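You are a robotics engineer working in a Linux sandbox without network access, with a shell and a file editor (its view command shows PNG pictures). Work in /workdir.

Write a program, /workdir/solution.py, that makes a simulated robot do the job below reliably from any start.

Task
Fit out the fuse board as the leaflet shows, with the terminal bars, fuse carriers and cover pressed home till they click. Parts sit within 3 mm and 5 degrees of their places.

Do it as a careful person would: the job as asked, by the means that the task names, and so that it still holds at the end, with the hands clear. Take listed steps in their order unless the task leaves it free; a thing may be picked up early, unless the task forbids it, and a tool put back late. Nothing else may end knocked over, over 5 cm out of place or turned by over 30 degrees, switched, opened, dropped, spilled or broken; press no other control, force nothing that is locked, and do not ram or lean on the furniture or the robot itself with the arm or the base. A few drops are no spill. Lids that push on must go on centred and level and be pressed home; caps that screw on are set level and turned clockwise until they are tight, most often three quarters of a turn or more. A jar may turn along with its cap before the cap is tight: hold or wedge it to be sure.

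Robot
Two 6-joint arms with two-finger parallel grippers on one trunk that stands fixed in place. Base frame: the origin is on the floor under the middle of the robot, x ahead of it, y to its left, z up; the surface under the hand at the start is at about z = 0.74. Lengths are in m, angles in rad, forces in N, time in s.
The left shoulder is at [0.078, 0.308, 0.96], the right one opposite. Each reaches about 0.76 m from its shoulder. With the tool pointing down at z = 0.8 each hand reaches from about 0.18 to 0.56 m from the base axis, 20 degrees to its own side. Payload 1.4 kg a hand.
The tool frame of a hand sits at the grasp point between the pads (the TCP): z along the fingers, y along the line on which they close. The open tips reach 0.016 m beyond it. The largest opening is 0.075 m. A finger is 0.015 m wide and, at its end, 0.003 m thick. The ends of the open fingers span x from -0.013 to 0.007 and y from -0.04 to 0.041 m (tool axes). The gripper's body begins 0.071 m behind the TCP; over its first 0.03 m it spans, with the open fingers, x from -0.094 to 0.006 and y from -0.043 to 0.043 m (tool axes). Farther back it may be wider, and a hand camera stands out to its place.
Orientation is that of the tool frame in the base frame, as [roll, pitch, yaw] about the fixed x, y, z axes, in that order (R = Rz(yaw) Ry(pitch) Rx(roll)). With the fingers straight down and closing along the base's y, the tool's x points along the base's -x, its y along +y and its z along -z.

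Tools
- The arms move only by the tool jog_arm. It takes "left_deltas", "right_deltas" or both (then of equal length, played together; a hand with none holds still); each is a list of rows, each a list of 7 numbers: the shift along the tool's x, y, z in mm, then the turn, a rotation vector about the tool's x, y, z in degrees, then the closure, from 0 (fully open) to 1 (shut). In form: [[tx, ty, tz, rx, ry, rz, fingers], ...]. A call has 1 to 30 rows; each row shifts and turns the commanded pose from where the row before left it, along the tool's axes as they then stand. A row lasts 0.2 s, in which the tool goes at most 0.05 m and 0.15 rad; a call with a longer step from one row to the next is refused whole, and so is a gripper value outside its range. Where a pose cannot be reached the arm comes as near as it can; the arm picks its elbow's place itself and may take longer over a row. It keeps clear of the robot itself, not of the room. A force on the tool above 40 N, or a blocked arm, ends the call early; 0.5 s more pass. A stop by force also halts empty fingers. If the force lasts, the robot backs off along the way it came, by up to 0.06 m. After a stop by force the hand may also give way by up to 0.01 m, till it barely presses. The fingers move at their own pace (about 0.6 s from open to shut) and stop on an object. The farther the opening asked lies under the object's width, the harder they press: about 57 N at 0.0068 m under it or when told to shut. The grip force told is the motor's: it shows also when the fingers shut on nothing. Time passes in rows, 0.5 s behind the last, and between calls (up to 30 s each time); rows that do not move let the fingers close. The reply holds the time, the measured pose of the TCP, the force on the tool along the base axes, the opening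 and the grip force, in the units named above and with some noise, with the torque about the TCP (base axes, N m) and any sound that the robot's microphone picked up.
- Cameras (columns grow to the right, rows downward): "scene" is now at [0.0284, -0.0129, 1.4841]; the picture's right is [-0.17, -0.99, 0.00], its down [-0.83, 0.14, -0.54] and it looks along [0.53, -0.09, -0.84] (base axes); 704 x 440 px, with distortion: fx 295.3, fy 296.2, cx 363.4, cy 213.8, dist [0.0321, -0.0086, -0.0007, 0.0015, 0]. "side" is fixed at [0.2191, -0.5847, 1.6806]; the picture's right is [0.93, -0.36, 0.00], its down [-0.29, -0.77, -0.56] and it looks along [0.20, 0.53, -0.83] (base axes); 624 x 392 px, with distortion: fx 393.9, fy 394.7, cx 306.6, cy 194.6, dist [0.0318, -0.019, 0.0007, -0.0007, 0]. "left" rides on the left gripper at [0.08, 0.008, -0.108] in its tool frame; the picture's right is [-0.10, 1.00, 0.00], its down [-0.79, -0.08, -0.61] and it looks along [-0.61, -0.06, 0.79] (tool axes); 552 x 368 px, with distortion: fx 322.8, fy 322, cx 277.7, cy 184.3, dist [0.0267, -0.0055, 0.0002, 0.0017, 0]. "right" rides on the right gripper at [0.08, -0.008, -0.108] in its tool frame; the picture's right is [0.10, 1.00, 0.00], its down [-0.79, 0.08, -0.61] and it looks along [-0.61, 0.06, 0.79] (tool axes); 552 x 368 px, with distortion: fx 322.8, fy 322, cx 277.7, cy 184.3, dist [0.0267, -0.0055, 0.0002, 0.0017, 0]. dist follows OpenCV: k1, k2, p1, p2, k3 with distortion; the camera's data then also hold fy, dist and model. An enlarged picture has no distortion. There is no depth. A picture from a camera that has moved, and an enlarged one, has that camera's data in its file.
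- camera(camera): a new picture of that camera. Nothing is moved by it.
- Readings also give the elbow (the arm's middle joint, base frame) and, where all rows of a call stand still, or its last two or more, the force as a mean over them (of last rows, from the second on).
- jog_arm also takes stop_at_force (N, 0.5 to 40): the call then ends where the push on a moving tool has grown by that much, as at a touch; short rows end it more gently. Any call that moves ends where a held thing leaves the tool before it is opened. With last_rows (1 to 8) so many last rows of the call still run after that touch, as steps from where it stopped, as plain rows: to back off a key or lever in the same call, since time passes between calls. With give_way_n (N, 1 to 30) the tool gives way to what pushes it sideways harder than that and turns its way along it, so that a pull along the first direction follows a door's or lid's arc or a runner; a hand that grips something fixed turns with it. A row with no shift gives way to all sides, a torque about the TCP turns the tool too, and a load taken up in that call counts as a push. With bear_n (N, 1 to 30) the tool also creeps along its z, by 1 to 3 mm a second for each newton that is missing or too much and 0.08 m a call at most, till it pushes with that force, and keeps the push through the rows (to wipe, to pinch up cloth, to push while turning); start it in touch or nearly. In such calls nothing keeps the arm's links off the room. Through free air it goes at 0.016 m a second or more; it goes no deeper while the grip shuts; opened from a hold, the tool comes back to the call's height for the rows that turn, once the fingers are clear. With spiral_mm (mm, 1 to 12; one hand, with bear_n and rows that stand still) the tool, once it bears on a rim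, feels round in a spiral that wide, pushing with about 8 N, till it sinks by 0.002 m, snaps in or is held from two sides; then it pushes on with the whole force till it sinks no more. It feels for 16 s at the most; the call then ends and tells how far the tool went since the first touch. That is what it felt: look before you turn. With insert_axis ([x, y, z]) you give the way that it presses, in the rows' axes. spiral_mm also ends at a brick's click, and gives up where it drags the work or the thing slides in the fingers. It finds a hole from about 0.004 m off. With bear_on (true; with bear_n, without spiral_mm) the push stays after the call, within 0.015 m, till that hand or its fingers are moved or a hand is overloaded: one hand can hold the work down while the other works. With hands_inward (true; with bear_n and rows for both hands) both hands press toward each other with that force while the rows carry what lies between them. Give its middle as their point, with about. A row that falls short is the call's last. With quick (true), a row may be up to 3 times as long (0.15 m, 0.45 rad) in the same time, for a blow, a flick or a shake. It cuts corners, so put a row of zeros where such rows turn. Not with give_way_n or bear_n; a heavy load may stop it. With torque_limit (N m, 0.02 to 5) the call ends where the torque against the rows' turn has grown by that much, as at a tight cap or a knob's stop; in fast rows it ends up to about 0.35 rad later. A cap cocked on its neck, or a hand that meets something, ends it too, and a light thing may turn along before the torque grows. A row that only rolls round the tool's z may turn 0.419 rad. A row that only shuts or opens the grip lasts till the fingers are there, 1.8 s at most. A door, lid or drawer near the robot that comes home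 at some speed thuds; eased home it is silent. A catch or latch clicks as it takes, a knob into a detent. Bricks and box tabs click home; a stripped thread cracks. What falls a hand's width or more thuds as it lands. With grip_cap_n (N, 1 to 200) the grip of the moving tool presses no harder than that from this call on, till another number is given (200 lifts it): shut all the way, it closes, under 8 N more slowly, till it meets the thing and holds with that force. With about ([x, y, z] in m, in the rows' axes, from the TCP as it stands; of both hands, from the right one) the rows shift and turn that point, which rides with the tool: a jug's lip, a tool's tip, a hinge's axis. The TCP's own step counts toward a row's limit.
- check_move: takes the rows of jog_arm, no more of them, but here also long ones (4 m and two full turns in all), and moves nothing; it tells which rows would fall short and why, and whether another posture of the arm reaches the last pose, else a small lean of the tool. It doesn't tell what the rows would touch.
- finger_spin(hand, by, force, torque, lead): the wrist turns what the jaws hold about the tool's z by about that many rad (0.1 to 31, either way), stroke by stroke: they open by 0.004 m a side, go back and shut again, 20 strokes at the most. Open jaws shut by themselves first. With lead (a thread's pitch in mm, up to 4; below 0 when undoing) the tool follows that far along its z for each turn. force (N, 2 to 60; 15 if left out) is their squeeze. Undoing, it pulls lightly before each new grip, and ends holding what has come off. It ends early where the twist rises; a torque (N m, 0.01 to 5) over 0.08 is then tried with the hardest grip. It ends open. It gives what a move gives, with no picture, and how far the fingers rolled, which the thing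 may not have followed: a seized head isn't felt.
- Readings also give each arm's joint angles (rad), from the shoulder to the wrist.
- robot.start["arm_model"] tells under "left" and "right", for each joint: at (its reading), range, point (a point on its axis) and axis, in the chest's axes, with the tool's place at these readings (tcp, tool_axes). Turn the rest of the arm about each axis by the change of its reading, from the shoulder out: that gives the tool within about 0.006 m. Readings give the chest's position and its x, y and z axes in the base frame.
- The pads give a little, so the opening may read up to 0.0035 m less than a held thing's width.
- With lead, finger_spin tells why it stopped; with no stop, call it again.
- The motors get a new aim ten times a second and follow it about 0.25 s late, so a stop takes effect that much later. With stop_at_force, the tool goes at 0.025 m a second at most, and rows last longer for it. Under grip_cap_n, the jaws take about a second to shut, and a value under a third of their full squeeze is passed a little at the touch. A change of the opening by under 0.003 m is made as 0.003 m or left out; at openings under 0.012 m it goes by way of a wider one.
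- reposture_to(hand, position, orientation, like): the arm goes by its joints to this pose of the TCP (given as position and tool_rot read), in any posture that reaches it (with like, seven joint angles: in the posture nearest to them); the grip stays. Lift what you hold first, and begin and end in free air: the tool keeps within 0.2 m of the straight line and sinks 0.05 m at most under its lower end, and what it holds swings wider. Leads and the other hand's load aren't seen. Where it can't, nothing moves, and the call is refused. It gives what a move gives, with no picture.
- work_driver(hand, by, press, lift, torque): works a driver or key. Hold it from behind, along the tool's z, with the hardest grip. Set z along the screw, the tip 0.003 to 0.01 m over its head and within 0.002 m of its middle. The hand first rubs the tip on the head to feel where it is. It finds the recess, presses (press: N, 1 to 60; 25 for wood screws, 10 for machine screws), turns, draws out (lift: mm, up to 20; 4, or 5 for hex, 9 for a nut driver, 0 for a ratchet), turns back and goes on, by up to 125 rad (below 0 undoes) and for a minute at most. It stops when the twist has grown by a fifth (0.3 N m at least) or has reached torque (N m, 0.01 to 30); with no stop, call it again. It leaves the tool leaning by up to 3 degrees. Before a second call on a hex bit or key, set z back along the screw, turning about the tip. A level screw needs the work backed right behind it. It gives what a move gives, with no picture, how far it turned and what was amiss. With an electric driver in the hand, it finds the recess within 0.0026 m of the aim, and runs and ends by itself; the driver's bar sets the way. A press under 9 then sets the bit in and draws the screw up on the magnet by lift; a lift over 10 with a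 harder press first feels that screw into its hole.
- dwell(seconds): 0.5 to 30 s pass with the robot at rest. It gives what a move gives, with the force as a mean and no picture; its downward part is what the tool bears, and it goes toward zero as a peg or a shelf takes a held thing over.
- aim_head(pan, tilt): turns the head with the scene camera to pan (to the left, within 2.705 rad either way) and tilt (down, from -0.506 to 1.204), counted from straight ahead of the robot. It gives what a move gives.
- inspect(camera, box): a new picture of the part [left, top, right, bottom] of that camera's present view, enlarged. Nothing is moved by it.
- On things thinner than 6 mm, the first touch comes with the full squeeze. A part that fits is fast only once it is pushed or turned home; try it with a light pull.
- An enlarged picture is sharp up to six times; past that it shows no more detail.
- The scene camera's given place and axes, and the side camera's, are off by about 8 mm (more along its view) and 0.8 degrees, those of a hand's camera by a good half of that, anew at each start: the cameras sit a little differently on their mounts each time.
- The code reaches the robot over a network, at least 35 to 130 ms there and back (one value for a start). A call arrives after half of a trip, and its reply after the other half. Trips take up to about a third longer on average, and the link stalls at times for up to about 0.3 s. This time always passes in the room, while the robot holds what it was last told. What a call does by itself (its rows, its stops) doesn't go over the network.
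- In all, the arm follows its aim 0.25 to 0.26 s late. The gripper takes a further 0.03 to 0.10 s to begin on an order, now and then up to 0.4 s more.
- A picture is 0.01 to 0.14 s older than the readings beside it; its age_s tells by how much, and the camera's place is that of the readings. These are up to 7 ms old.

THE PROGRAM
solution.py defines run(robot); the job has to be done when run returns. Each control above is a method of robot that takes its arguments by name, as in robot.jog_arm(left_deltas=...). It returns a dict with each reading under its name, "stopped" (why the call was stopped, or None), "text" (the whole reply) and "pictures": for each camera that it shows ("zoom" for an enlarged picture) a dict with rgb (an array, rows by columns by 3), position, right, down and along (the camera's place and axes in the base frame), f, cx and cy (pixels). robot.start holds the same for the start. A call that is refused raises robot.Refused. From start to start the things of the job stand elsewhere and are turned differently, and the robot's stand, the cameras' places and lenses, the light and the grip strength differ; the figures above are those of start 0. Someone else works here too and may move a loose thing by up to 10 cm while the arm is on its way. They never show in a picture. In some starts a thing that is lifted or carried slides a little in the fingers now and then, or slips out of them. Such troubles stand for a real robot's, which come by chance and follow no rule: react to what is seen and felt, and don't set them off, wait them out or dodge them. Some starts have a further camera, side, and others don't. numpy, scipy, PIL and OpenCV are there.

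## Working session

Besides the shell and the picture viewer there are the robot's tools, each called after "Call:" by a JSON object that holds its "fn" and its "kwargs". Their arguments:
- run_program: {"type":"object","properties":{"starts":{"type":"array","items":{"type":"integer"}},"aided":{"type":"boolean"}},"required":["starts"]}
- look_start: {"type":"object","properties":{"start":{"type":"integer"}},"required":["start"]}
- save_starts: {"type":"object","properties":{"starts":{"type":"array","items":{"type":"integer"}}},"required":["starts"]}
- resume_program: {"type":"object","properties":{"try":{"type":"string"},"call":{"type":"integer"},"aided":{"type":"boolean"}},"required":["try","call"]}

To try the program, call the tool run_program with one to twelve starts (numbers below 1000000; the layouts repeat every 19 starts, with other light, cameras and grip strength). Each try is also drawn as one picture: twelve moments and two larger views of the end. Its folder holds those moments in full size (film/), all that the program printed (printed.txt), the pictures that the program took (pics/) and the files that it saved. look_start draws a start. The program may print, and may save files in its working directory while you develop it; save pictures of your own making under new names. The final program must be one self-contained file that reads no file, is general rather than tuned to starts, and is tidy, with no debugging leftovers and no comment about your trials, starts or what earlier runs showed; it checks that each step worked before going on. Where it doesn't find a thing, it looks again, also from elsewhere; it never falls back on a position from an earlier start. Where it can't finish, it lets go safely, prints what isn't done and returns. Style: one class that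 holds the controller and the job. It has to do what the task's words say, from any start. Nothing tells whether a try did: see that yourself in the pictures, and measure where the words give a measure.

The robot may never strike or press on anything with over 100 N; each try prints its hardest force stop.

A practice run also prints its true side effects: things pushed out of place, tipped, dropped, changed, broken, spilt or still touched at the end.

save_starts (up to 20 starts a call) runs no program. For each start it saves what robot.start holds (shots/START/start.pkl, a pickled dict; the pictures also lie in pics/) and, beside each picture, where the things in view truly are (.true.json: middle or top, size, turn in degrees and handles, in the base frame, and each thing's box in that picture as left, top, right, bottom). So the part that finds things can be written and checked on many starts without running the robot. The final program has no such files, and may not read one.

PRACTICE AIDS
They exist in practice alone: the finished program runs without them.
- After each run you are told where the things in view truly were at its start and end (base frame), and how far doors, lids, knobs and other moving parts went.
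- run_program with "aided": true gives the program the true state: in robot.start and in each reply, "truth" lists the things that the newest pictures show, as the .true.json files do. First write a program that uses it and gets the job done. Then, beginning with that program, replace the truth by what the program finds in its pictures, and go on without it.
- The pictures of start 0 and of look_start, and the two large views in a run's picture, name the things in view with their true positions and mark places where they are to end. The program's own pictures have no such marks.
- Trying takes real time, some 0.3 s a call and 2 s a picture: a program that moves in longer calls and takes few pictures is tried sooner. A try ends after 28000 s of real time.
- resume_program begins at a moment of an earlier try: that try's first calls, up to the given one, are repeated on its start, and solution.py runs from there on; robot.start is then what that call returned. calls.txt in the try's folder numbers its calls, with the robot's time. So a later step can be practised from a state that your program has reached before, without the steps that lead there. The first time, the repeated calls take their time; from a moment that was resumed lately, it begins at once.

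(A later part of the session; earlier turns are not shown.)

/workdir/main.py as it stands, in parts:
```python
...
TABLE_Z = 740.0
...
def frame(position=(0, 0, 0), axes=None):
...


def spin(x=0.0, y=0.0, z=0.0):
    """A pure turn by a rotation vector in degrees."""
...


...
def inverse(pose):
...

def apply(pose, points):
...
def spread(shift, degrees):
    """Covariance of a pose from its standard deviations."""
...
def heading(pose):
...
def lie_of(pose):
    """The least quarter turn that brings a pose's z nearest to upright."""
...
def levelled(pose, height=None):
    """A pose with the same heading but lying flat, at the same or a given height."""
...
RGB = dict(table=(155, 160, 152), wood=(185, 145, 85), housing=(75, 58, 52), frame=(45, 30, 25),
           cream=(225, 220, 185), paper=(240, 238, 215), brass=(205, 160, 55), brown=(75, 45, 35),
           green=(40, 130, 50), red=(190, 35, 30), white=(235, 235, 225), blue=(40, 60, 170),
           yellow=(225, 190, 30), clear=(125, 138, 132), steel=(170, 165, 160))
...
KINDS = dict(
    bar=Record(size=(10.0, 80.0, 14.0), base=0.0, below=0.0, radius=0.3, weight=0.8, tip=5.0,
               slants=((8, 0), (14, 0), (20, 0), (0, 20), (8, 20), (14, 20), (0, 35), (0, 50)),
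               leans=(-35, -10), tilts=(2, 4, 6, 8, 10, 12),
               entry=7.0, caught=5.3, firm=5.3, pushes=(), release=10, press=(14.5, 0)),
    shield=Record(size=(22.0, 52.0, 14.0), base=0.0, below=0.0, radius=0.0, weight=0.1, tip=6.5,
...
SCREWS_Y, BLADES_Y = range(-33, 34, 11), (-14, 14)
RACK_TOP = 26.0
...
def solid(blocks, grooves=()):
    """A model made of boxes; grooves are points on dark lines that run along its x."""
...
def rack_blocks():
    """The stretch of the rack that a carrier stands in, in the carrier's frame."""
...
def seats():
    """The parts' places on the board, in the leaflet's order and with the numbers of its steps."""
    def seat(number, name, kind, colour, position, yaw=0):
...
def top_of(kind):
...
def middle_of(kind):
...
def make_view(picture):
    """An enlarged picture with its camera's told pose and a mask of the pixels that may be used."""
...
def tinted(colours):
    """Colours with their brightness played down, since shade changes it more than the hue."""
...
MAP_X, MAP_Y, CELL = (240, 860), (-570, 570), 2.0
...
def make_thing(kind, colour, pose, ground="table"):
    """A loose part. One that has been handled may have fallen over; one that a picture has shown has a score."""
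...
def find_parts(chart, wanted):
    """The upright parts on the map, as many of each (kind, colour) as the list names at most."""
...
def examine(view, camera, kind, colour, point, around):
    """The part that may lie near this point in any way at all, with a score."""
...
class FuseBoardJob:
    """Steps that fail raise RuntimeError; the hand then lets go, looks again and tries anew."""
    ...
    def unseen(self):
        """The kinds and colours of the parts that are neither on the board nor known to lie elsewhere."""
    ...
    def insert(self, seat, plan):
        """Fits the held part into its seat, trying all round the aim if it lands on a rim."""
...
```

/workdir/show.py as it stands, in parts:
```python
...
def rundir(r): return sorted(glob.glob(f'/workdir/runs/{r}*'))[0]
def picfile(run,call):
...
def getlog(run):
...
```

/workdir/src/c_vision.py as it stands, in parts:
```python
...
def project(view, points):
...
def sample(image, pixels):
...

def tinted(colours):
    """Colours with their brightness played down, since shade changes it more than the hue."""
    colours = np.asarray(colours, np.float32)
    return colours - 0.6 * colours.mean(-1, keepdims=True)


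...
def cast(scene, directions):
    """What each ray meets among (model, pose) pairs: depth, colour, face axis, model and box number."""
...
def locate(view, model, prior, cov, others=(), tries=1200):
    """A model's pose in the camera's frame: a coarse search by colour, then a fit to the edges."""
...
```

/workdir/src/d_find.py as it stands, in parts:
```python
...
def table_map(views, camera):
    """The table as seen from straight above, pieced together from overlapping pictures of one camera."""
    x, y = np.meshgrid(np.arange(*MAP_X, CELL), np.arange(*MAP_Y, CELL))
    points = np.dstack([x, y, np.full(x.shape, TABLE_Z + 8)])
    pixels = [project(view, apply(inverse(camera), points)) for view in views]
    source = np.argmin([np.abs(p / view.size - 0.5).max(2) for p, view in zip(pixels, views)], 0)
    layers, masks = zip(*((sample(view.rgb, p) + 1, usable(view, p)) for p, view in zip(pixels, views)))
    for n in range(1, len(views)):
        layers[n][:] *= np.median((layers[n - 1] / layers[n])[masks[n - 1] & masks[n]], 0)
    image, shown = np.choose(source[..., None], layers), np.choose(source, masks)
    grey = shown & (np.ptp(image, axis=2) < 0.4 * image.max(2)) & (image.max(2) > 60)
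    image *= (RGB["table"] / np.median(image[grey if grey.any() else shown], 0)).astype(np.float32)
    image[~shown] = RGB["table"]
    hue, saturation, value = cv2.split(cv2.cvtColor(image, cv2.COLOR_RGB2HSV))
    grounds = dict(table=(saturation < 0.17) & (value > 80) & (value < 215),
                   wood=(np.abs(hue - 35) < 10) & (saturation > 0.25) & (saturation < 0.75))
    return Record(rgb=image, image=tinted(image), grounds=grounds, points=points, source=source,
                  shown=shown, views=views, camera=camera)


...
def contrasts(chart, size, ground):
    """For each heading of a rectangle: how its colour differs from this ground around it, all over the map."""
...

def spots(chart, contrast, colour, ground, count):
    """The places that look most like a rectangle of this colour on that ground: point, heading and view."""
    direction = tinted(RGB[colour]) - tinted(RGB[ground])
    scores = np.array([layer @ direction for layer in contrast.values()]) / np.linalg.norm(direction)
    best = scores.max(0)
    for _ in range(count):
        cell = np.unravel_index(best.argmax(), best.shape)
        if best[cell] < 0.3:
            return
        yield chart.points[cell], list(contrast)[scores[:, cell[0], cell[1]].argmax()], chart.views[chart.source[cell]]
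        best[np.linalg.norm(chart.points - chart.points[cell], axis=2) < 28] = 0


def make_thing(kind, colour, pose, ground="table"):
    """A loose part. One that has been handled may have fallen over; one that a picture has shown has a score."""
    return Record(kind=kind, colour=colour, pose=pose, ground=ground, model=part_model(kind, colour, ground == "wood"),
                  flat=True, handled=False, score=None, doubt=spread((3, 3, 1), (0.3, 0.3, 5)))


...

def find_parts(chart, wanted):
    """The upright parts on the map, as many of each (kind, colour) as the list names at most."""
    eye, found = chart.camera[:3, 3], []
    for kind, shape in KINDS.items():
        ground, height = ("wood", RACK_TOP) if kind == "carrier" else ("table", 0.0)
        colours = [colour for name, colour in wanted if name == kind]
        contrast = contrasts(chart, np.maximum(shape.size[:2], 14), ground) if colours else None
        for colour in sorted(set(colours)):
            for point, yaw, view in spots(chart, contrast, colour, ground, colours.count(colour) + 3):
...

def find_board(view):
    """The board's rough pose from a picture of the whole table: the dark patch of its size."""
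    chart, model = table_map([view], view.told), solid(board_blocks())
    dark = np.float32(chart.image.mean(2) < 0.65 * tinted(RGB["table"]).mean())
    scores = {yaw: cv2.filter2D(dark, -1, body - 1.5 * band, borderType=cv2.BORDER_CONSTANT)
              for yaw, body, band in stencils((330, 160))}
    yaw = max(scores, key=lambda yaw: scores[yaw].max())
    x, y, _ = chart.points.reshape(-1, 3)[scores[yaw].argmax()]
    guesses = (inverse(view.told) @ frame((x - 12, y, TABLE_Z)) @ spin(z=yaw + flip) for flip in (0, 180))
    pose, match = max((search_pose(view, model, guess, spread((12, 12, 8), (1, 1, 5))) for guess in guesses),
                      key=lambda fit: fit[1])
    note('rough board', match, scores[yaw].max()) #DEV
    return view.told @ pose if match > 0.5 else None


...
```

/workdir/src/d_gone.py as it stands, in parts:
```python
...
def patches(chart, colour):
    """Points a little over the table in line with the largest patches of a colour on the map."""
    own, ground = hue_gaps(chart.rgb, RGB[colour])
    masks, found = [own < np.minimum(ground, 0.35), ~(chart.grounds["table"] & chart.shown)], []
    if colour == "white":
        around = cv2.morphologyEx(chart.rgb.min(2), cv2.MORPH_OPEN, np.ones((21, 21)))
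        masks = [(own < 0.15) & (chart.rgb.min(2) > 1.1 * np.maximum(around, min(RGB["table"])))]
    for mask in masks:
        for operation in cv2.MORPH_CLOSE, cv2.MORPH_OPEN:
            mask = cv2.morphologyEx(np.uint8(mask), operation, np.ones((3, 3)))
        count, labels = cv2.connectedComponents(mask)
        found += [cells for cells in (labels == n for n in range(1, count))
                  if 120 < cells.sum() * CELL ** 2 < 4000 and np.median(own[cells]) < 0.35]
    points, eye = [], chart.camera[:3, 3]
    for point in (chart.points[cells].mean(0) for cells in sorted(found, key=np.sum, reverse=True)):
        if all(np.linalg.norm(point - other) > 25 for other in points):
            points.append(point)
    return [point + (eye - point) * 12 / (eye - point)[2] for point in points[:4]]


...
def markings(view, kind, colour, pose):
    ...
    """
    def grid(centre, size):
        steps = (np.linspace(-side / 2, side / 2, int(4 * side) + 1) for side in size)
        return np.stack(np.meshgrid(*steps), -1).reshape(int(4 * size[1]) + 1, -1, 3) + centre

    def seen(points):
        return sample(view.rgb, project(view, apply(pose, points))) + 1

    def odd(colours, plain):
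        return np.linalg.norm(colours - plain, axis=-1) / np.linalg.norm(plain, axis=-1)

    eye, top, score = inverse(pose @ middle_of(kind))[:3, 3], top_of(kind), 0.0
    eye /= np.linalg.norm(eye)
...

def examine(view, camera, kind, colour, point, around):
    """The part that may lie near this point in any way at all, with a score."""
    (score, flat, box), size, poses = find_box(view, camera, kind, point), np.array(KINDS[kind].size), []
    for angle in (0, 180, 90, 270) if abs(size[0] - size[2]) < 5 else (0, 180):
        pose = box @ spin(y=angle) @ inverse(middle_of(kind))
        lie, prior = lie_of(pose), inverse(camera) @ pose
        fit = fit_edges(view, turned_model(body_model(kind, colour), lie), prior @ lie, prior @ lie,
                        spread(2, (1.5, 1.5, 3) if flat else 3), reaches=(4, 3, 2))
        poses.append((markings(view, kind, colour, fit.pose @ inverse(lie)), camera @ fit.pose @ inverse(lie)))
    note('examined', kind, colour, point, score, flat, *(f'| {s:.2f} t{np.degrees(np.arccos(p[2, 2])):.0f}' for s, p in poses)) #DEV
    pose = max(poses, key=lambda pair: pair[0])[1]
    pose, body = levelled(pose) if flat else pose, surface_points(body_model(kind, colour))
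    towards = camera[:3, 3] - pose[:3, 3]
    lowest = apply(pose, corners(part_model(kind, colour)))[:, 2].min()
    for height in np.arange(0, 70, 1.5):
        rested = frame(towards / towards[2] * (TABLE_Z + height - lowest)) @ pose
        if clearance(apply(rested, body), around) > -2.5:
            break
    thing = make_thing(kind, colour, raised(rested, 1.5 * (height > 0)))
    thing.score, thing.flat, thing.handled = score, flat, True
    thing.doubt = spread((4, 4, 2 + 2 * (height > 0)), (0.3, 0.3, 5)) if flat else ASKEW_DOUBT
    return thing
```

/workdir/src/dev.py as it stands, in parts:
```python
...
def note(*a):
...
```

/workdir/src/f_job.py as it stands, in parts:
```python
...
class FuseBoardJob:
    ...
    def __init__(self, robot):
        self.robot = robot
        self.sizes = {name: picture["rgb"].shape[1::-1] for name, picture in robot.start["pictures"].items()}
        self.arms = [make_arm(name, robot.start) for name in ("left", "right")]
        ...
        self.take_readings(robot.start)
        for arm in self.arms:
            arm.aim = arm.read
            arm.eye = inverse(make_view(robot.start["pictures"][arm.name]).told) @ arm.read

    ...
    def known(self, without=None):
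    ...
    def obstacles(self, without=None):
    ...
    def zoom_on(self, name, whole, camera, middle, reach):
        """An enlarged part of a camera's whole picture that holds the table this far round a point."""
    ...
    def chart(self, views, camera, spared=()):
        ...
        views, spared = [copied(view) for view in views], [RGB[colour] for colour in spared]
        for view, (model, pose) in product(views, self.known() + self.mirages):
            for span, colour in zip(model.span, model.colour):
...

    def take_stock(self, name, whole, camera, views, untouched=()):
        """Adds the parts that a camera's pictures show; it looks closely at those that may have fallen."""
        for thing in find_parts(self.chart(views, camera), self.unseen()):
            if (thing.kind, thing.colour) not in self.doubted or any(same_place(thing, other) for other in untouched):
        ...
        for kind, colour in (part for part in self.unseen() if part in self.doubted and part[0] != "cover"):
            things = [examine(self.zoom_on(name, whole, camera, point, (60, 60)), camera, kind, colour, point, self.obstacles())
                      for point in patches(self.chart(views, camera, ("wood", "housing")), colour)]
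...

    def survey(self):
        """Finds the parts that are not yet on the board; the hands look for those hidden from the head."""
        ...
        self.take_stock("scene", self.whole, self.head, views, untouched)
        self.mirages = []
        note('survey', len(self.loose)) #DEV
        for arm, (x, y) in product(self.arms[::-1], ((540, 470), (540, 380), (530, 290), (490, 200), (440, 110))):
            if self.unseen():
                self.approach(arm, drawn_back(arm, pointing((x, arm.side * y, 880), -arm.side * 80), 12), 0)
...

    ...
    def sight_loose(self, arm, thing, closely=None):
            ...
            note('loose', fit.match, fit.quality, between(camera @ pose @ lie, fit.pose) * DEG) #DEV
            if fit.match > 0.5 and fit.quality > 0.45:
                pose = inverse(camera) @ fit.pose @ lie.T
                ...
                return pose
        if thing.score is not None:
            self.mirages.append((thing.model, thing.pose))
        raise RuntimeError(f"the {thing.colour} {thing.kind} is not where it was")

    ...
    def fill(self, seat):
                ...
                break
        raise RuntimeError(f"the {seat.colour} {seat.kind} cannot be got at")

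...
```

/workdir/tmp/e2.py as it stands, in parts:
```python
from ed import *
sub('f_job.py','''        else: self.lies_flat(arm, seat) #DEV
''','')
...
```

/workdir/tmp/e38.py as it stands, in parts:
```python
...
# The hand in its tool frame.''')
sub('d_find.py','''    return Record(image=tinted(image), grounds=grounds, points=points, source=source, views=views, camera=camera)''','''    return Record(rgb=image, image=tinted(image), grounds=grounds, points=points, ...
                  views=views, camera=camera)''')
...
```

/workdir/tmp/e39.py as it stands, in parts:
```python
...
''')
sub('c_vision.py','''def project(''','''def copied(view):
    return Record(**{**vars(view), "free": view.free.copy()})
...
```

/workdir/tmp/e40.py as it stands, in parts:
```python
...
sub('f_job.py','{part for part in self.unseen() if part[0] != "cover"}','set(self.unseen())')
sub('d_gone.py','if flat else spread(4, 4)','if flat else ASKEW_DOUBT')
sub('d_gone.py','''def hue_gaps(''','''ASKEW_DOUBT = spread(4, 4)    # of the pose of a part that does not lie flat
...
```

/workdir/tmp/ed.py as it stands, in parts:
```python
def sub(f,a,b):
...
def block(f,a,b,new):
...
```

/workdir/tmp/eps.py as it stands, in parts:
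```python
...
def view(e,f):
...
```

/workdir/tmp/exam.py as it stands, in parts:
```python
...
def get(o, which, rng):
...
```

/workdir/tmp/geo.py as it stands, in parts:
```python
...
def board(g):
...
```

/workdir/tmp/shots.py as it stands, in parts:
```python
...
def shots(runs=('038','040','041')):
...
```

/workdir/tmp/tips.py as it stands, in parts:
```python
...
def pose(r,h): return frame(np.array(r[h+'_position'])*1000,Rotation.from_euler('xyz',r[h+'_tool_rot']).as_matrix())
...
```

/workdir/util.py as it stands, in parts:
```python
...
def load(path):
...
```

```bash
cd /workdir; cat > tmp/bench.py <<'E'
import sys,os; sys.path.insert(0,'/workdir')
import main; from main import *
from show import *
main.note=lambda *a:None
np.set_printoptions(precision=2,suppress=True,linewidth=200)
LAY={k:pickle.loads(v) for k,v in pickle.load(open('/workdir/tmp/lay2.pkl','rb')).items()}
def extend():
    S=pickle.load(open('/workdir/tmp/surveys.pkl','rb'))
    for d in sorted(glob.glob('/workdir/runs/0[45]*')):
        run=os.path.basename(d)
        if run in S or int(run[:3])<48: continue
        try: L=getlog(run)
        except Exception: continue
        c=min(L.states)
        if c>60: continue
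        n=int([l for l in L.lines if ' stock ' in l][0].split()[0])
        S[run]=(L.states[c],[picfile(run,k) for k in (n-2,n-1,n)])
    pickle.dump(S,open('/workdir/tmp/surveys.pkl','wb')); print(len(S))
def cases(part=0,parts=1,only=None):
    S=pickle.load(open('/workdir/tmp/surveys.pkl','rb'))
    for run,(blob,files) in list(S.items())[part::parts]:
        if only and not any(o in run for o in only): continue
        job=FuseBoardJob.__new__(FuseBoardJob); vars(job).update(pickle.loads(blob)); job.seats=seats(); job.mirages=[]
        lay=LAY[int(run.split('start')[1])%19]; T=job.board@inverse(lay['board'])
        if not hasattr(job,'leaflet'): job.leaflet=(lay['leaflet'][0],T@lay['leaflet'][1])
        truth=[make_thing(t.kind,t.colour,T@t.pose,t.ground) for t in lay['loose']]
        job.rack=[(solid(rack_blocks()),t.pose) for t in truth if t.ground=='wood']; job.loose=[]
        yield run,job,truth,[make_view(load(f)) for f in files]
def hand_views(run):
    for o in pickle.load(open(rundir(run)+'/views.pkl','rb')):
        if o[0]=='hand':
            v=make_view(load(picfile(run,o[1]))); v.free=cv2.imdecode(o[3],0); yield o[1],v,o[2]
def is_true(t,truth,d=14): return any((t.kind,t.colour)==(u.kind,u.colour) and np.linalg.norm((t.pose-u.pose)[:2,3])<d and abs(t.pose[:3,0]@u.pose[:3,0])>.97 for u in truth)
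if __name__=='__main__': extend()
E
python3 tmp/bench.py; cat > tmp/t_find.py <<'E'
from bench import *
import time
t0=time.time(); true={}; false={}
for run,job,truth,views in cases(int(sys.argv[1]),int(sys.argv[2]),sys.argv[3:]):
    chart=job.chart(views,job.head)
    found=find_parts(chart,job.unseen())
    bad=[(t.kind,t.colour,t.pose[:2,3].round(),round(t.score,2)) for t in found if not is_true(t,truth)]
    miss=[(t.kind,t.colour,t.pose[:2,3].round()) for t in truth if not is_true(t,found)]
    if bad or miss: print(run,'BAD',bad,'MISS',miss,flush=True)
    for t in found:
        if is_true(t,truth): true.setdefault((t.kind,t.colour),[]).append(t.score)
    # false positives: ask for one more of each, with all the true ones hidden
    job.loose=found if not bad and not miss else truth
    for t in find_parts(job.chart(views,job.head),list({(t.kind,t.colour) for t in truth})): false.setdefault((t.kind,t.colour),[]).append((round(float(t.score),2),run[4:],*t.pose[:2,3].round().astype(int).tolist()))
for k in true: print(k,np.percentile(true[k],[0,5,50]),len(false.get(k,[])),sorted(false.get(k,[]))[::-1][:3])
print(time.time()-t0)
E
cd tmp; (python3 t_find.py 0 2 > f0.txt 2>&1 &) ; python3 t_find.py 1 2 > f1.txt 2>&1; sleep 15; cat f0.txt f1.txt | cut -c1-260
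```

```text
66
Still running in the background as job /tmp/bash_jobs.1000/586d5a5fd573 (pid 16012).
```

```bash
cd /workdir/tmp; cat f0.txt f1.txt | cut -c1-300; echo $OMP_NUM_THREADS $OPENBLAS_NUM_THREADS
```

```text
027_start42 BAD [('carrier', 'red', array([ 553., -418.]), np.float64(1.16))] MISS [('carrier', 'red', array([ 453., -254.]))]
027_start46 BAD [('carrier', 'red', array([ 569., -386.]), np.float64(1.14))] MISS [('carrier', 'red', array([ 568., -387.]))]
028_start56 BAD [('carrier', 'red', array([ 533., -384.]), np.float64(1.18))] MISS []
029_start75 BAD [('carrier', 'red', array([ 538., -384.]), np.float64(1.11))] MISS []
031_start80 BAD [('carrier', 'red', array([ 541., -411.]), np.float64(1.08))] MISS [('carrier', 'red', array([ 440., -247.]))]
031_start84 BAD [('carrier', 'red', array([ 563., -376.]), np.float64(1.14))] MISS [('carrier', 'red', array([ 562., -377.]))]
044_start103 BAD [('carrier', 'red', array([ 546., -367.]), np.float64(1.22))] MISS [('carrier', 'red', array([ 545., -369.]))]
044_start99 BAD [('carrier', 'red', array([ 530., -419.]), np.float64(1.16))] MISS [('carrier', 'red', array([ 430., -255.]))]
048_start110 BAD [] MISS [('shield', 'white', array([468., 282.])), ('shield', 'white', array([513., 411.]))]
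048_start118 BAD [('carrier', 'red', array([ 519., -429.]), np.float64(1.13))] MISS [('carrier', 'red', array([ 420., -264.]))]
('shield', 'blue') [1.12 1.19 1.33] 0 []
('shield', 'white') [1.15 1.22 1.33] 1 [(0.88, 'start52', 611, -208)]
('shield', 'red') [1.26 1.31 1.35] 0 []
('cover', 'brown') [1.18 1.3  1.35] 21 [(1.03, 'start75', 423, 128), (0.99, 'start103', 690, 299), (0.97, 'start90', 415, -113)]
('shield', 'yellow') [1.17 1.21 1.32] 0 []
('shield', 'green') [1.1  1.17 1.31] 2 [(0.66, 'start108', 590, 363), (0.63, 'start52', 582, 202)]
('carrier', 'blue') [1.18 1.22 1.34] 0 []
('carrier', 'red') [1.02 1.14 1.23] 6 [(1.2, 'start99', 530, -419), (1.16, 'start56', 533, -384), (1.15, 'start75', 538, -384)]
('carrier', 'yellow') [1.07 1.09 1.2 ] 0 []
('carrier', 'white') [1.16 1.18 1.27] 0 []
('bar', 'brass') [1.02 1.09 1.18] 0 []
('carrier', 'green') [1.1  1.13 1.26] 0 []
735.6058893203735
029_start61 BAD [('carrier', 'red', array([ 526., -416.]), np.float64(1.19))] MISS [('carrier', 'red', array([ 426., -252.]))]
048_start113 BAD [('carrier', 'red', array([ 538., -383.]), np.float64(1.18))] MISS []
050_start110 BAD [] MISS [('shield', 'white', array([467., 282.])), ('shield', 'white', array([513., 411.]))]
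050_start80 BAD [('carrier', 'red', array([ 541., -411.]), np.float64(1.15))] MISS [('carrier', 'red', array([ 440., -247.]))]
('shield', 'yellow') [1.16 1.24 1.31] 0 []
('shield', 'red') [1.15 1.28 1.35] 0 []
('cover', 'brown') [1.18 1.31 1.35] 21 [(1.04, 'start87', 421, 131), (1.03, 'start109', 424, -120), (1.01, 'start73', 410, 30)]
('carrier', 'blue') [1.18 1.22 1.33] 0 []
('shield', 'blue') [1.14 1.16 1.32] 0 []
('shield', 'green') [0.99 1.11 1.28] 2 [(0.93, 'start87', 734, 134), (0.63, 'start107', 357, -219)]
('shield', 'white') [1.07 1.2  1.32] 0 []
('carrier', 'red') [1.09 1.14 1.23] 4 [(1.18, 'start61', 526, -416), (1.15, 'start113', 538, -383), (1.13, 'start18', 544, -368)]
('carrier', 'white') [1.14 1.17 1.26] 0 []
('carrier', 'green') [1.18 1.19 1.26] 0 []
('bar', 'brass') [1.03 1.11 1.18] 0 []
('carrier', 'yellow') [0.97 1.05 1.2 ] 0 []
726.3633258342743
```

```bash
cd /workdir/tmp; export OMP_NUM_THREADS=1 OPENBLAS_NUM_THREADS=1; cat > t_rank.py <<'E'
from bench import *
import time
def stencils2(size,at=10):
    reach = int((np.hypot(*size) / 2 + 20) / CELL)
    x, y = np.meshgrid(*[np.arange(-reach, reach + 1) * CELL] * 2)
    for yaw in range(0, 180, 12):
        c, s = np.cos(np.radians(yaw)), np.sin(np.radians(yaw))
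        u,v=c*x+s*y,c*y-s*x
        outside = np.maximum(np.abs(u) - size[0] / 2, np.abs(v) - size[1] / 2)
        band=np.abs(outside - at) < 3
        end=np.abs(v) - size[1] / 2>np.abs(u) - size[0] / 2
        yield yaw, *(mask.astype(np.float32) / mask.sum() for mask in (outside < 0, band,band&(u>0)&~end,band&(u<0)&~end,band&(v>0)&end,band&(v<0)&end))
def ranks(chart,best,truth):
    best=best.copy(); out=[]; other=[]
    eye=chart.camera[:3,3]
    for n in range(25):
        cell=np.unravel_index(best.argmax(),best.shape); p=chart.points[cell]
        if any(np.linalg.norm((t.pose[:3,3]-p)[:2])<14 for t in truth): out.append((n,round(float(best[cell]),2)))
        else: other.append(round(float(best[cell]),2))
        best[np.linalg.norm(chart.points-p,axis=2)<28]=0
    return out,other[0]
t0=time.time()
for run,job,truth,views in cases(0,1,sys.argv[1:]):
    chart=job.chart(views,job.head); truth=[t for t in truth if (t.kind,t.colour)==('shield','white')]
    d=tinted(RGB['white'])-tinted(RGB['table']); d/=np.linalg.norm(d)
    g=chart.image@d; power=(chart.image**2).sum(2); res=[[],[],[]]
    for yaw,body,band,*sides in stencils2((22,52)):
        inner,outer=cv2.filter2D(chart.image,-1,body),cv2.filter2D(chart.image,-1,band)
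        scatter=cv2.filter2D(power,-1,(body+band)/2)-(((inner+outer)/2)**2).sum(2)
        w=np.minimum(cv2.filter2D(chart.grounds['table'].astype(np.float32),-1,band)/.5,1)/(2*np.sqrt(np.maximum(scatter,0)+9))
        s=[inner@d-cv2.filter2D(g,-1,k) for k in sides]
        res[0].append((inner-outer)@d*w); res[1].append(np.minimum(s[0],s[1])*w); res[2].append(np.min(s,0)*w)
    print(run[4:],*(ranks(chart,np.max(r,0),truth) for r in res),sep='  |  ',flush=True)
print(time.time()-t0)
E
python3 t_rank.py 050_ 048_start11 048_start10 044_start10
```

```text
start100  |  ([(0, 0.86), (1, 0.82)], 0.62)  |  ([(0, 0.8), (2, 0.67)], 0.71)  |  ([(0, 0.76), (1, 0.64)], 0.52)
start101  |  ([(0, 0.83), (1, 0.82)], 0.65)  |  ([(0, 0.77), (1, 0.71)], 0.68)  |  ([(0, 0.73), (1, 0.65)], 0.55)
start102  |  ([(0, 0.82), (1, 0.82)], 0.58)  |  ([(0, 0.83), (1, 0.8)], 0.71)  |  ([(0, 0.71), (1, 0.57)], 0.46)
start103  |  ([(0, 0.81), (1, 0.72)], 0.68)  |  ([(3, 0.74), (7, 0.67)], 0.89)  |  ([(0, 0.7), (1, 0.51)], 0.44)
start106  |  ([(0, 0.8), (1, 0.77)], 0.6)  |  ([(0, 0.77), (5, 0.67)], 0.75)  |  ([(0, 0.62), (1, 0.61)], 0.42)
start107  |  ([(0, 0.91), (1, 0.84)], 0.7)  |  ([(3, 0.92), (7, 0.74)], 0.97)  |  ([(0, 0.8), (1, 0.66)], 0.49)
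start108  |  ([(0, 0.81), (1, 0.8)], 0.62)  |  ([(0, 0.73), (1, 0.69)], 0.69)  |  ([(0, 0.65), (1, 0.65)], 0.49)
start109  |  ([(0, 0.89), (1, 0.87)], 0.68)  |  ([(0, 0.87), (2, 0.76)], 0.81)  |  ([(0, 0.8), (1, 0.76)], 0.48)
start110  |  ([(5, 0.57), (11, 0.53)], 0.69)  |  ([(10, 0.55), (15, 0.5)], 0.73)  |  ([(9, 0.36), (17, 0.32)], 0.48)
start111  |  ([(0, 0.81), (1, 0.78)], 0.58)  |  ([(1, 0.68), (2, 0.67)], 0.69)  |  ([(0, 0.67), (1, 0.66)], 0.41)
start112  |  ([(0, 0.86), (1, 0.84)], 0.64)  |  ([(0, 0.84), (1, 0.81)], 0.74)  |  ([(0, 0.81), (1, 0.71)], 0.53)
start113  |  ([(0, 0.79), (1, 0.78)], 0.6)  |  ([(1, 0.72), (5, 0.64)], 0.76)  |  ([(0, 0.64), (1, 0.53)], 0.41)
start114  |  ([(0, 0.88), (1, 0.83)], 0.62)  |  ([(0, 0.9), (2, 0.76)], 0.79)  |  ([(0, 0.64), (1, 0.57)], 0.51)
start115  |  ([(0, 0.86), (1, 0.83)], 0.6)  |  ([(0, 0.74), (1, 0.73)], 0.72)  |  ([(0, 0.73), (1, 0.65)], 0.46)
start118  |  ([(0, 0.87), (1, 0.84)], 0.72)  |  ([(2, 0.86), (4, 0.79)], 1.0)  |  ([(0, 0.72), (1, 0.69)], 0.48)
start110  |  ([(5, 0.57), (10, 0.53)], 0.68)  |  ([(11, 0.54), (15, 0.51)], 0.73)  |  ([(9, 0.36), (16, 0.32)], 0.5)
start123  |  ([(0, 0.85), (1, 0.84)], 0.66)  |  ([(0, 0.8), (1, 0.79)], 0.73)  |  ([(0, 0.69), (1, 0.68)], 0.42)
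start18  |  ([(0, 0.61), (1, 0.61)], 0.57)  |  ([(12, 0.5)], 0.73)  |  ([(8, 0.29)], 0.5)
start58  |  ([(0, 0.83), (1, 0.82)], 0.61)  |  ([(0, 0.8), (2, 0.74)], 0.75)  |  ([(0, 0.68), (1, 0.67)], 0.5)
start80  |  ([(0, 0.75), (1, 0.74)], 0.69)  |  ([(4, 0.77), (10, 0.66)], 0.97)  |  ([(0, 0.6), (1, 0.58)], 0.48)
30.443645000457764
```

```bash
cd /workdir/tmp; export OMP_NUM_THREADS=1 OPENBLAS_NUM_THREADS=1; cat exam.py | head -30; cat shots.py | head -40; grep -h "examined bar" ../runs/04[3-8]*/notes.txt | awk '{print $7,$8,$9,$10,$11,$13,$14,$16,$17,$19,$20,$22,$23}' | sort -u | awk '{k=int($1*0+substr($1,2)/25)" "int($2/25); if(!(k in s)){s[k]=1; print}}' | head -40
```

```text
import sys,time; sys.path.insert(0,'/workdir'); sys.path.insert(0,'/workdir/tmp')
from shots import *
QUARTER_TURNS = [frame(axes=axes.round()) for axes in Rotation.create_group("O").as_matrix()]

def middle_of(kind):
    return frame((0, 0, KINDS[kind].base + KINDS[kind].size[2] / 2))

def marked_model(kind, colour):
    shape = KINDS[kind]; top = top_of(kind)
    blocks = [block(0, 0, shape.base, shape.size, colour, shape.radius)]
    if kind == "bar":
        blocks += [block(0, y, top, (5.3, 5.3, 1), "steel", weight=0) for y in SCREWS_Y]
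        blocks += [block(0, y, 3.5, (10.1, 4.5, 4.5), "frame", weight=0) for y in SCREWS_Y]
    if kind == "shield":
        blocks += [block(0, y, -0.05, (7, 3, 1), "frame", weight=0) for y in BLADES_Y]
        blocks += [block(0, y, top, (10, 6.5, 0.05), "frame", weight=0) for y in BLADES_Y]
    if kind == "carrier":
        blocks += [block(0, y, -shape.below, (6, 2, shape.below), "brass") for y in BLADES_Y]
        blocks += [block(0, y, top, (13, 6, 0.05), "frame", weight=0) for y in (-13, 13)]
    return solid(blocks)

def likeness(colours, colour):
    """From 0 to 1: how near colours are to this one, in whatever shade."""
    def angle(other):
        return np.arccos(np.minimum(colours @ (other / np.linalg.norm(other)) / (np.linalg.norm(colours, axis=-1) + 1), 1))
    colour, grounds = np.array(colour, float), np.array([RGB["table"], RGB["wood"]], float)
    return np.float32(np.clip(1 + (np.minimum(*map(angle, grounds)) - 0.5 * angle(colour)) / 0.07, 0, 1)
                      * np.clip((0.55 - angle(colour)) / 0.15, 0, 1))

def wire_scores(view, image, half, axes, middles, gap):
import sys,pickle,glob; sys.path.insert(0,'/workdir')
from show import *
def shots(runs=('038','040','041')):
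    out=[]
    for run in runs:
        d=rundir(run); L=getlog(run)
        files=sorted(glob.glob(d+'/pics/*_zoom.png'),key=lambda f:int(f.split('/')[-1].split('_')[0]))
        S=pickle.load(open(d+'/shots.pkl','rb'))
        calls=sorted([o['head'][0] for o in S]+[o['hand'][0] for o in S if 'hand' in o]); assert len(calls)==len(files),(len(calls),len(files))
        for o in S:
            o['run']=run; o['headfile']=files[calls.index(o['head'][0])]; o['handfile']='hand' in o and files[calls.index(o['hand'][0])]
            w=o['truth']['name'].split(); o['kind'],o['colour']=w[2],w[0]; o['centre']=np.array(o['truth']['centre'])*1000
            out.append(o)
    return out
def view_of(f):
    p=load(f); v=make_view(p); v.raw=p['rgb']; return v
if __name__=='__main__':
    S=shots(); ims=[]
    for n,o in enumerate(S):
        t=o['truth']
        if t['tilt']>3 or o['centre'][2] not in (747,767):
            v=view_of(o['headfile']); c=project(v,apply(inverse(o['head'][1]),o['centre'])); r=int(v.f*42/800)
            im=cv2.resize(cv2.getRectSubPix(v.raw,(2*r,2*r),tuple(map(float,c))),(200,200),interpolation=cv2.INTER_AREA)[...,::-1].copy()
            cv2.putText(im,f"{n} t{t['tilt']} y{t['yaw']:.0f} z{o['centre'][2]:.0f}",(2,12),0,.45,(0,0,0)); ims.append(im)
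    print(v.f,v.size,len(S))
    cv2.imwrite('/workdir/tmp/a.png',tile(ims,6))
-122.0 760.0] 0.57 True | t89 | t91 | t0 | t180 
-126.9 760.0] 0.27 True | t91 | t90 | t90 | t90 
-241.2 760.0] 0.55 True | t91 | t89 | t0 | t180 
-264.4 760.0] 0.45 True | t89 | t91 | t0 | t180 
-286.3 760.0] 0.73 True | t3 | t177 | t90 | t89 
-303.7 760.0] 0.38 True | t91 | t89 | t0 | t180 
-331.6 760.0] 0.36 True | t91 | t89 | t0 | t180 
-354.5 760.0] 0.43 True | t88 | t92 | t0 | t180 
-375.6 760.0] 0.41 True | t89 | t90 | t180 | t0 
-465.8 760.0] 0.70 True | t178 | t2 | t90 | t90 
17.9 760.0] 0.35 True | t179 | t1 | t90 | t90 
```

```bash
cd /workdir; grep -H "examined bar" runs/04[3-8]*/notes.txt | sed 's/runs.//; s/.notes.txt: */ /; s/examined bar brass//' | grep -v start123 | cut -c1-140 | head -50; cd tmp;  export OMP_NUM_THREADS=1 OPENBLAS_NUM_THREADS=1; cat > t_ex2.py <<'E'
import sys,time; sys.path.insert(0,'/workdir'); sys.path.insert(0,'/workdir/tmp')
import main; main.note=lambda *a: NOTES.append(a); NOTES=[]
from exam import get, shots
from shots import *
S=shots(); which=sys.argv[1]; out={}
for n,o in enumerate(S):
    if which not in o: continue
    v,cam,c=get(o,which,None); t=main.examine(v,cam,o['kind'],o['colour'],c,[])
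    m=max(float(x.split()[1]) for x in NOTES[-1][6:]); out.setdefault(o['kind'],[]).append((m,round(float(NOTES[-1][4]),2),o['truth']['tilt'],o['colour'][0]))
for k in out: print(k,sorted(out[k]))
E
python3 t_ex2.py head & python3 t_ex2.py hand; wait
```

```text
043_start97 143   300  [344.8 -122.0 760.0] 0.57 True | 0.48 t89 | 0.48 t91 | -0.95 t0 | -0.27 t180
043_start97 168   366  [370.4 -127.9 760.0] 0.33 True | -0.06 t89 | -0.40 t91 | -0.41 t90 | -0.34 t90
043_start97 194   445  [364.4 -146.2 760.0] 0.28 True | -0.12 t90 | -0.60 t90 | -0.28 t90 | -0.39 t90
043_start97 208   484  [364.5 -146.4 760.0] 0.29 True | -0.45 t90 | -0.11 t90 | -0.28 t90 | -0.31 t90
043_start97 219   503  [386.1 -131.8 760.0] 0.36 True | 0.34 t91 | 0.67 t89 | -0.21 t90 | -0.36 t90
048_start109 135   302  [685.5 -465.8 760.0] 0.70 True | 0.62 t178 | 1.36 t2 | -0.71 t90 | -0.46 t90
048_start110 63   135  [554.0 -286.3 760.0] 0.73 True | 1.53 t3 | 0.63 t177 | -0.62 t90 | -1.03 t89
048_start110 77   185  [582.8 -244.4 760.0] 0.72 True | 0.64 t178 | 1.54 t2 | -1.03 t89 | -0.61 t91
048_start110 96   257  [408.2 -267.0 760.0] 0.44 True | -0.35 t91 | -0.82 t89 | -0.87 t0 | -0.46 t180
048_start110 97   257  [380.7 -319.9 760.0] 0.42 False | 0.17 t85 | -0.08 t95 | -0.07 t140 | -0.17 t40
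048_start110 170   428  [582.8 -244.5 760.0] 0.72 True | 1.54 t2 | 0.65 t177 | -0.62 t91 | -1.02 t90
048_start110 189   500  [410.1 -264.4 760.0] 0.45 True | -0.76 t89 | -0.27 t91 | -0.91 t0 | -0.47 t180
048_start110 190   500  [381.3 -319.4 760.0] 0.40 False | -0.51 t95 | -0.24 t85 | -0.17 t140 | -0.17 t40
048_start110 201   523  [582.8 -244.4 760.0] 0.72 True | 1.54 t1 | 0.63 t179 | -0.62 t90 | -1.03 t90
048_start111 61   130  [711.8 -241.2 760.0] 0.55 True | 0.78 t91 | 0.83 t89 | -0.62 t0 | -0.06 t180
048_start111 88   204  [370.5 -126.9 760.0] 0.27 True | -0.13 t91 | 0.29 t90 | 0.18 t90 | 0.13 t90
048_start113 124   279  [697.5 -339.9 760.0] 0.73 True | 0.66 t178 | 1.47 t2 | -0.98 t90 | -0.55 t90
048_start113 142   329  [697.4 -339.6 760.0] 0.73 True | 1.47 t2 | 0.66 t178 | -0.98 t90 | -0.54 t91
shield [(0.33, 0.56, 90, 'b'), (0.52, 0.6, 180, 'g'), (0.6, 0.36, 0, 'r'), (0.6, 0.73, 90, 'b'), (0.63, 0.39, 90, 'w'), (0.86, 0.35, 0, 'w'), (0.86, 0.75, 0, 'b'), (0.87, 0.48, 0, 'g'), (0.87, 0.58, 0, 'b'), (0.87, 0.62, 0, 'r'), (0.87, 0.71, 0, 'y'), (0.88, 0.33, 0, 'w'), (0.88, 0.6, 0, 'r'), (0.88, 0.67, 0, 'r'), (0.88, 0.73, 0, 'b'), (0.89, 0.54, 0, 'y'), (0.9, 0.54, 0, 'r'), (0.9, 0.55, 0, 'r'), (0.9, 0.62, 0, 'b'), (0.91, 0.28, 0, 'w'), (0.91, 0.39, 0, 'w'), (0.91, 0.53, 0, 'y'), (0.91, 0.67, 0, 'g'), (0.92, 0.29, 0, 'w')]
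carrier [(0.24, 0.4, 90, 'y'), (0.25, 0.34, 0, 'y'), (0.31, 0.32, 41, 'r'), (0.56, 0.3, 41, 'g'), (0.64, 0.32, 41, 'w'), (0.73, 0.35, 41, 'w'), (0.78, 0.34, 41, 'b'), (1.0, 0.29, 47, 'g'), (1.0, 0.38, 0, 'r'), (1.07, 0.58, 180, 'r'), (1.14, 0.35, 90, 'w'), (1.2, 0.56, 90, 'y'), (1.2, 0.59, 180, 'r'), (1.3, 0.33, 90, 'w'), (1.3, 0.4, 180, 'b'), (1.3, 0.55, 90, 'b'), (1.3, 0.59, 90, 'b'), (1.32, 0.34, 95, 'w'), (1.49, 0.43, 7, 'g'), (1.59, 0.57, 0, 'b'), (1.78, 0.57, 0, 'b'), (1.81, 0.42, 0, 'w'), (1.9, 0.51, 0, 'r'), (2.28, 0.56, 47, 'r')]
shield [(0.07, 0.59, 90, 'b'), (0.12, 0.39, 0, 'w'), (0.22, 0.4, 0, 'w'), (0.26, 0.66, 90, 'b'), (0.44, 0.63, 0, 'y'), (0.5, 0.74, 0, 'r'), (0.67, 0.41, 0, 'w'), (0.68, 0.74, 180, 'g'), (0.71, 0.39, 90, 'w'), (0.77, 0.56, 0, 'r'), (0.78, 0.64, 0, 'y'), (0.88, 0.73, 0, 'r'), (0.89, 0.68, 0, 'r'), (0.93, 0.62, 0, 'b'), (0.93, 0.64, 0, 'r'), (0.96, 0.64, 0, 'b'), (0.97, 0.37, 0, 'w'), (0.98, 0.72, 0, 'r'), (0.98, 0.76, 0, 'y'), (1.01, 0.33, 0, 'w'), (1.03, 0.66, 0, 'g'), (1.05, 0.69, 0, 'g'), (1.07, 0.64, 0, 'b'), (1.07, 0.75, 0, 'b')]
carrier [(0.5, 0.47, 0, 'y'), (0.52, 0.59, 90, 'y'), (0.71, 0.71, 180, 'r'), (1.08, 0.7, 180, 'r'), (1.14, 0.31, 90, 'w'), (1.18, 0.78, 0, 'b'), (1.24, 0.73, 0, 'r'), (1.28, 0.48, 47, 'r'), (1.3, 0.47, 41, 'b'), (1.3, 0.59, 90, 'b'), (1.3, 0.71, 180, 'b'), (1.3, 0.73, 90, 'b'), (1.33, 0.77, 0, 'b'), (1.43, 0.69, 90, 'y'), (1.43, 0.73, 0, 'r'), (1.44, 0.51, 41, 'g'), (1.55, 0.5, 41, 'r'), (1.59, 0.69, 7, 'g'), (1.62, 0.6, 47, 'g'), (1.65, 0.52, 0, 'w'), (1.83, 0.4, 41, 'w'), (1.92, 0.51, 95, 'w'), (1.97, 0.43, 90, 'w'), (2.05, 0.41, 41, 'w')]
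```

```bash
cd /workdir/tmp; export OMP_NUM_THREADS=1 OPENBLAS_NUM_THREADS=1; cat > e3.py <<'E'
from ed import *
# white balance kept with the map
sub('d_find.py','''    image *= (RGB["table"] / np.median(image[grey if grey.any() else shown], 0)).astype(np.float32)
    image[~shown] = RGB["table"]
''','''    balance = np.float32(RGB["table"] / np.median(image[grey if grey.any() else shown], 0))
    image = np.where(shown[..., None], image * balance, np.float32(RGB["table"]))
''')
sub('d_find.py','''                  shown=shown, views=views, camera=camera)''','''                  shown=shown, views=views, camera=camera, balance=balance / balance.mean())''')
block('d_find.py','def spots(','def make_thing','''def spots(chart, contrast, colour, ground):
    """The places that look most like a rectangle of this colour on that ground: point, heading and view."""
    direction = tinted(RGB[colour]) - tinted(RGB[ground])
    scores = np.array([layer @ direction for layer in contrast.values()]) / np.linalg.norm(direction)
    best = scores.max(0)
    for _ in range(20):
        cell = np.unravel_index(best.argmax(), best.shape)
        if best[cell] < 0.3:
            return
        yield chart.points[cell], list(contrast)[scores[:, cell[0], cell[1]].argmax()], chart.views[chart.source[cell]]
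        best[np.linalg.norm(chart.points - chart.points[cell], axis=2) < 28] = 0


''')
block('d_find.py','def find_parts(','def find_board','''def discount(thing, mirages):
    """Lowers a thing's score for each time that its place has proved to be of no use."""
    thing.score -= 0.25 * sum(np.linalg.norm((thing.pose - pose)[:2, 3]) < 25 for pose in mirages)
    return thing


def pierced(view, pose):
    """Whether both of a shield's holes show as dark spots in its top (camera frame)."""
    faces = [colours_at(view, pose, grid((0, y, top_of("shield")), (14, 11, 0))).sum(2) for y in BLADES_Y]
    PIERCED.append(max(face.min() / np.median(face) for face in faces)) #DEV
    return all(face.min() < 0.9 * np.median(face) for face in faces)
PIERCED = [] #DEV


def upright_part(chart, kind, colour, ground, point, yaw, view):
    """The part that stands upright at a spot on the map, with a score of zero if it is not made out there."""
    eye, height = chart.camera[:3, 3], TABLE_Z + RACK_TOP * (ground == "wood")
    x, y, _ = eye + (point - eye) * (height + middle_of(kind)[2, 3] - eye[2]) / (point[2] - eye[2])
    thing, fits = make_thing(kind, colour, frame((x, y, height)), ground), []
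    for other in (0, -20, 20):
        fits.append(locate(view, thing.model, inverse(chart.camera) @ thing.pose @ spin(z=yaw + other),
                           spread((4, 4, 0.3), (0.1, 0.1, 10)), tries=300))
        if fits[-1].match < 0.55 or fits[-1].quality > 0.65:
            break
    fit = max(fits, key=lambda fit: fit.match + 0.5 * fit.quality)
    made_out = fit.match > 0.45 and fit.quality > 0.3 and (kind != "shield" or pierced(view, fit.pose))
    thing.pose, thing.score = levelled(chart.camera @ fit.pose, height), made_out * (fit.match + 0.5 * fit.quality)
    return thing


def find_parts(chart, wanted, mirages):
    """The upright parts on the map, as many of each (kind, colour) as the list names at most."""
    eye, found = chart.camera[:3, 3], []
    for kind, shape in KINDS.items():
        ground, colours = "wood" if kind == "carrier" else "table", [colour for name, colour in wanted if name == kind]
        contrast = contrasts(chart, np.maximum(shape.size[:2], 14), ground) if colours else None
        for colour in sorted(set(colours)):
            scores, count = [], colours.count(colour)
            for spot in spots(chart, contrast, colour, ground):
                found.append(discount(upright_part(chart, kind, colour, ground, *spot), mirages))
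                scores.append(found[-1].score)
                if len(scores) >= count + 3 and sorted(scores)[-count] > 0.95:
                    break
    things, missing, scene = [], list(wanted), []
    for thing in sorted(found, key=lambda thing: -thing.score):
        top = apply(thing.pose, [(0, 0, top_of(thing.kind) - 3)]) - eye
        if thing.score > 0.7 and (thing.kind, thing.colour) in missing and cast(scene, top).depth[0] > 1.01:
            things.append(thing)
            missing.remove((thing.kind, thing.colour))
            scene.append((thing.model, frame(-eye) @ thing.pose))
    return things


''')
sub('c_vision.py','''def tinted(colours):''','''def grid(centre, size):
    """Points a quarter of a millimetre apart on a rectangle or a line, in rows along y."""
    steps = (np.linspace(-side / 2, side / 2, int(4 * side) + 1) for side in size)
    return np.stack(np.meshgrid(*steps), -1).reshape(int(4 * size[1]) + 1, -1, 3) + centre


def colours_at(view, pose, points):
    return sample(view.rgb, project(view, apply(pose, points))) + 1


def tinted(colours):''')
block('d_gone.py','    def grid(centre','    def odd(','''    def seen(points):
        return colours_at(view, pose, points)

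''')
sub('d_gone.py','for point in points[:4]]','for point in points[:6]]')
sub('d_gone.py','''def examine(view, camera, kind, colour, point, around):
    """The part that may lie near this point in any way at all, with a score."""
''','''def examine(view, chart, kind, colour, point, around):
    """The part that may lie near this point of a map in any way at all, with a score."""
    camera, view.rgb = chart.camera, view.rgb * chart.balance
''')
sub('d_gone.py','''    pose = max(poses, key=lambda pair: pair[0])[1]
''','''    marked, pose = max(poses, key=lambda pair: pair[0])
''')
sub('d_gone.py','thing.score, thing.flat, thing.handled = score, flat, True','thing.score, thing.flat, thing.handled = score + 0.3 * marked - 0.1 * (height > 0), flat, True')
sub('f_job.py','self.known() + self.mirages','self.known()')
sub('f_job.py','find_parts(self.chart(views, camera), self.unseen())','find_parts(self.chart(views, camera), self.unseen(), self.mirages)')
block('f_job.py','''            things = [examine(''','''    def survey''','''            chart = self.chart(views, camera, ("wood", "housing"))
            things = [discount(examine(self.zoom_on(name, whole, camera, point, (60, 60)), chart, kind, colour, point,
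                                       self.obstacles()), self.mirages) for point in patches(chart, colour)]
            for t in things: note('  fallen', t.score, t.flat, apply(t.pose, middle_of(kind)[:3, 3]), t.pose[2, :3], heading(t.pose @ lie_of(t.pose))) #DEV
            self.loose += sorted((thing for thing in things if thing.score > 0.27), key=lambda thing: thing.score)[-1:]

''')
sub('f_job.py','''        self.mirages = []
        note('survey\'''','''        note('survey\'''')
sub('f_job.py','''        if thing.score is not None:
            self.mirages.append((thing.model, thing.pose))
''','''        self.mirages.append(thing.pose)
''')
sub('f_job.py','''        raise RuntimeError(f"the {seat.colour} {seat.kind} cannot be got at")''','''        self.mirages += [thing.pose for thing in things]
        raise RuntimeError(f"the {seat.colour} {seat.kind} cannot be got at")''')
sub('f_job.py','''        for arm in self.arms:
            arm.failures = []
''','''        self.mirages = []
        for arm in self.arms:
            arm.failures = []
''')
sub('f_job.py','if fit.match > 0.5 and fit.quality > 0.45:','if fit.quality > 0.45 and fit.match + fit.quality > 0.95:')
E
python3 e3.py; cd ..; python3 build.py; cd tmp; cat > t_find.py <<'E'
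from bench import *
import time
t0=time.time(); true={}; false={}; P=[[],[]]
_up=main.upright_part
def up(*a):
    n=len(main.PIERCED); t=_up(*a)
    if len(main.PIERCED)>n: P[is_true(t,truth)].append((round(float(main.PIERCED[-1]),2),t.colour[0],run[9:]))
    return t
main.upright_part=up
for run,job,truth,views in cases(int(sys.argv[1]),int(sys.argv[2]),sys.argv[3:]):
    chart=job.chart(views,job.head)
    found=find_parts(chart,job.unseen(),[])
    bad=[(t.kind,t.colour,t.pose[:2,3].round(),round(t.score,2)) for t in found if not is_true(t,truth) and (t.kind,t.colour)!=('carrier','red')]
    miss=[(t.kind,t.colour,t.pose[:2,3].round()) for t in truth if not is_true(t,found) and (t.kind,t.colour)!=('carrier','red')]
    if bad or miss or len(found)<19: print(run,len(found),'BAD',bad,'MISS',miss,flush=True)
    job.loose=found if len(found)==19 else truth
    for t in find_parts(job.chart(views,job.head),list({(t.kind,t.colour) for t in truth}),[]): false.setdefault((t.kind,t.colour),[]).append((round(float(t.score),2),run[9:],*t.pose[:2,3].round().astype(int).tolist()))
for k in false: print(k,len(false[k]),sorted(false[k])[::-1][:3])
print('pierced true',sorted(P[1])[-8:],'false',len(P[0]),sorted(P[0])[:14],np.percentile([p[0] for p in P[0]],[25,50,75]))
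print(time.time()-t0)
E
(timeout 560 python3 t_find.py 0 2 04 05 > f0.txt 2>&1 &) ; timeout 560 python3 t_find.py 1 2 04 05 > f1.txt 2>&1; sleep 10; cat f0.txt f1.txt | cut -c1-600
```

```text
('cover', 'brown') 13 [(1.03, '58', 409, -40), (1.02, '112', 707, -27), (1.02, '101', 416, -47)]
('shield', 'green') 2 [(0.94, '98', 596, -297), (0.94, '110', 563, -306)]
pierced true [(0.54, 'r', '118'), (0.54, 'w', '99'), (0.56, 'w', '110'), (0.57, 'r', '96'), (0.57, 'w', '58'), (0.58, 'w', '103'), (0.66, 'w', '96'), (0.7, 'w', '118')] false 101 [(0.37, 'y', '101'), (0.4, 'y', '112'), (0.41, 'y', '112'), (0.45, 'b', '98'), (0.46, 'g', '103'), (0.47, 'y', '98'), (0.5, 'g', '108'), (0.51, 'b', '96'), (0.59, 'g', '110'), (0.61, 'b', '114'), (0.63, 'b', '101'), (0.65, 'b', '112'), (0.66, 'b', '124'), (0.69, 'g', '98')] [0.75 0.88 0.96]
399.4332513809204
050_start18 18 BAD [] MISS []
('cover', 'brown') 14 [(1.07, '115', 416, -66), (1.07, '107', 430, 53), (1.03, '109', 424, -120)]
('shield', 'green') 2 [(0.89, '110', 561, -268), (0.86, '109', 326, 258)]
('carrier', 'red') 1 [(1.1, '18', 543, -368)]
pierced true [(0.53, 'w', '18'), (0.54, 'r', '80'), (0.56, 'w', '115'), (0.57, 'w', '107'), (0.57, 'w', '113'), (0.62, 'g', '109'), (0.64, 'w', '80'), (0.75, 'w', '18')] false 112 [(0.33, 'y', '102'), (0.36, 'y', '106'), (0.41, 'b', '113'), (0.41, 'y', '109'), (0.41, 'y', '111'), (0.42, 'r', '102'), (0.45, 'b', '115'), (0.48, 'y', '106'), (0.5, 'r', '107'), (0.5, 'y', '107'), (0.51, 'b', '111'), (0.51, 'b', '97'), (0.61, 'b', '109'), (0.64, 'b', '110')] [0.78 0.89 0.97]
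427.0309784412384
```

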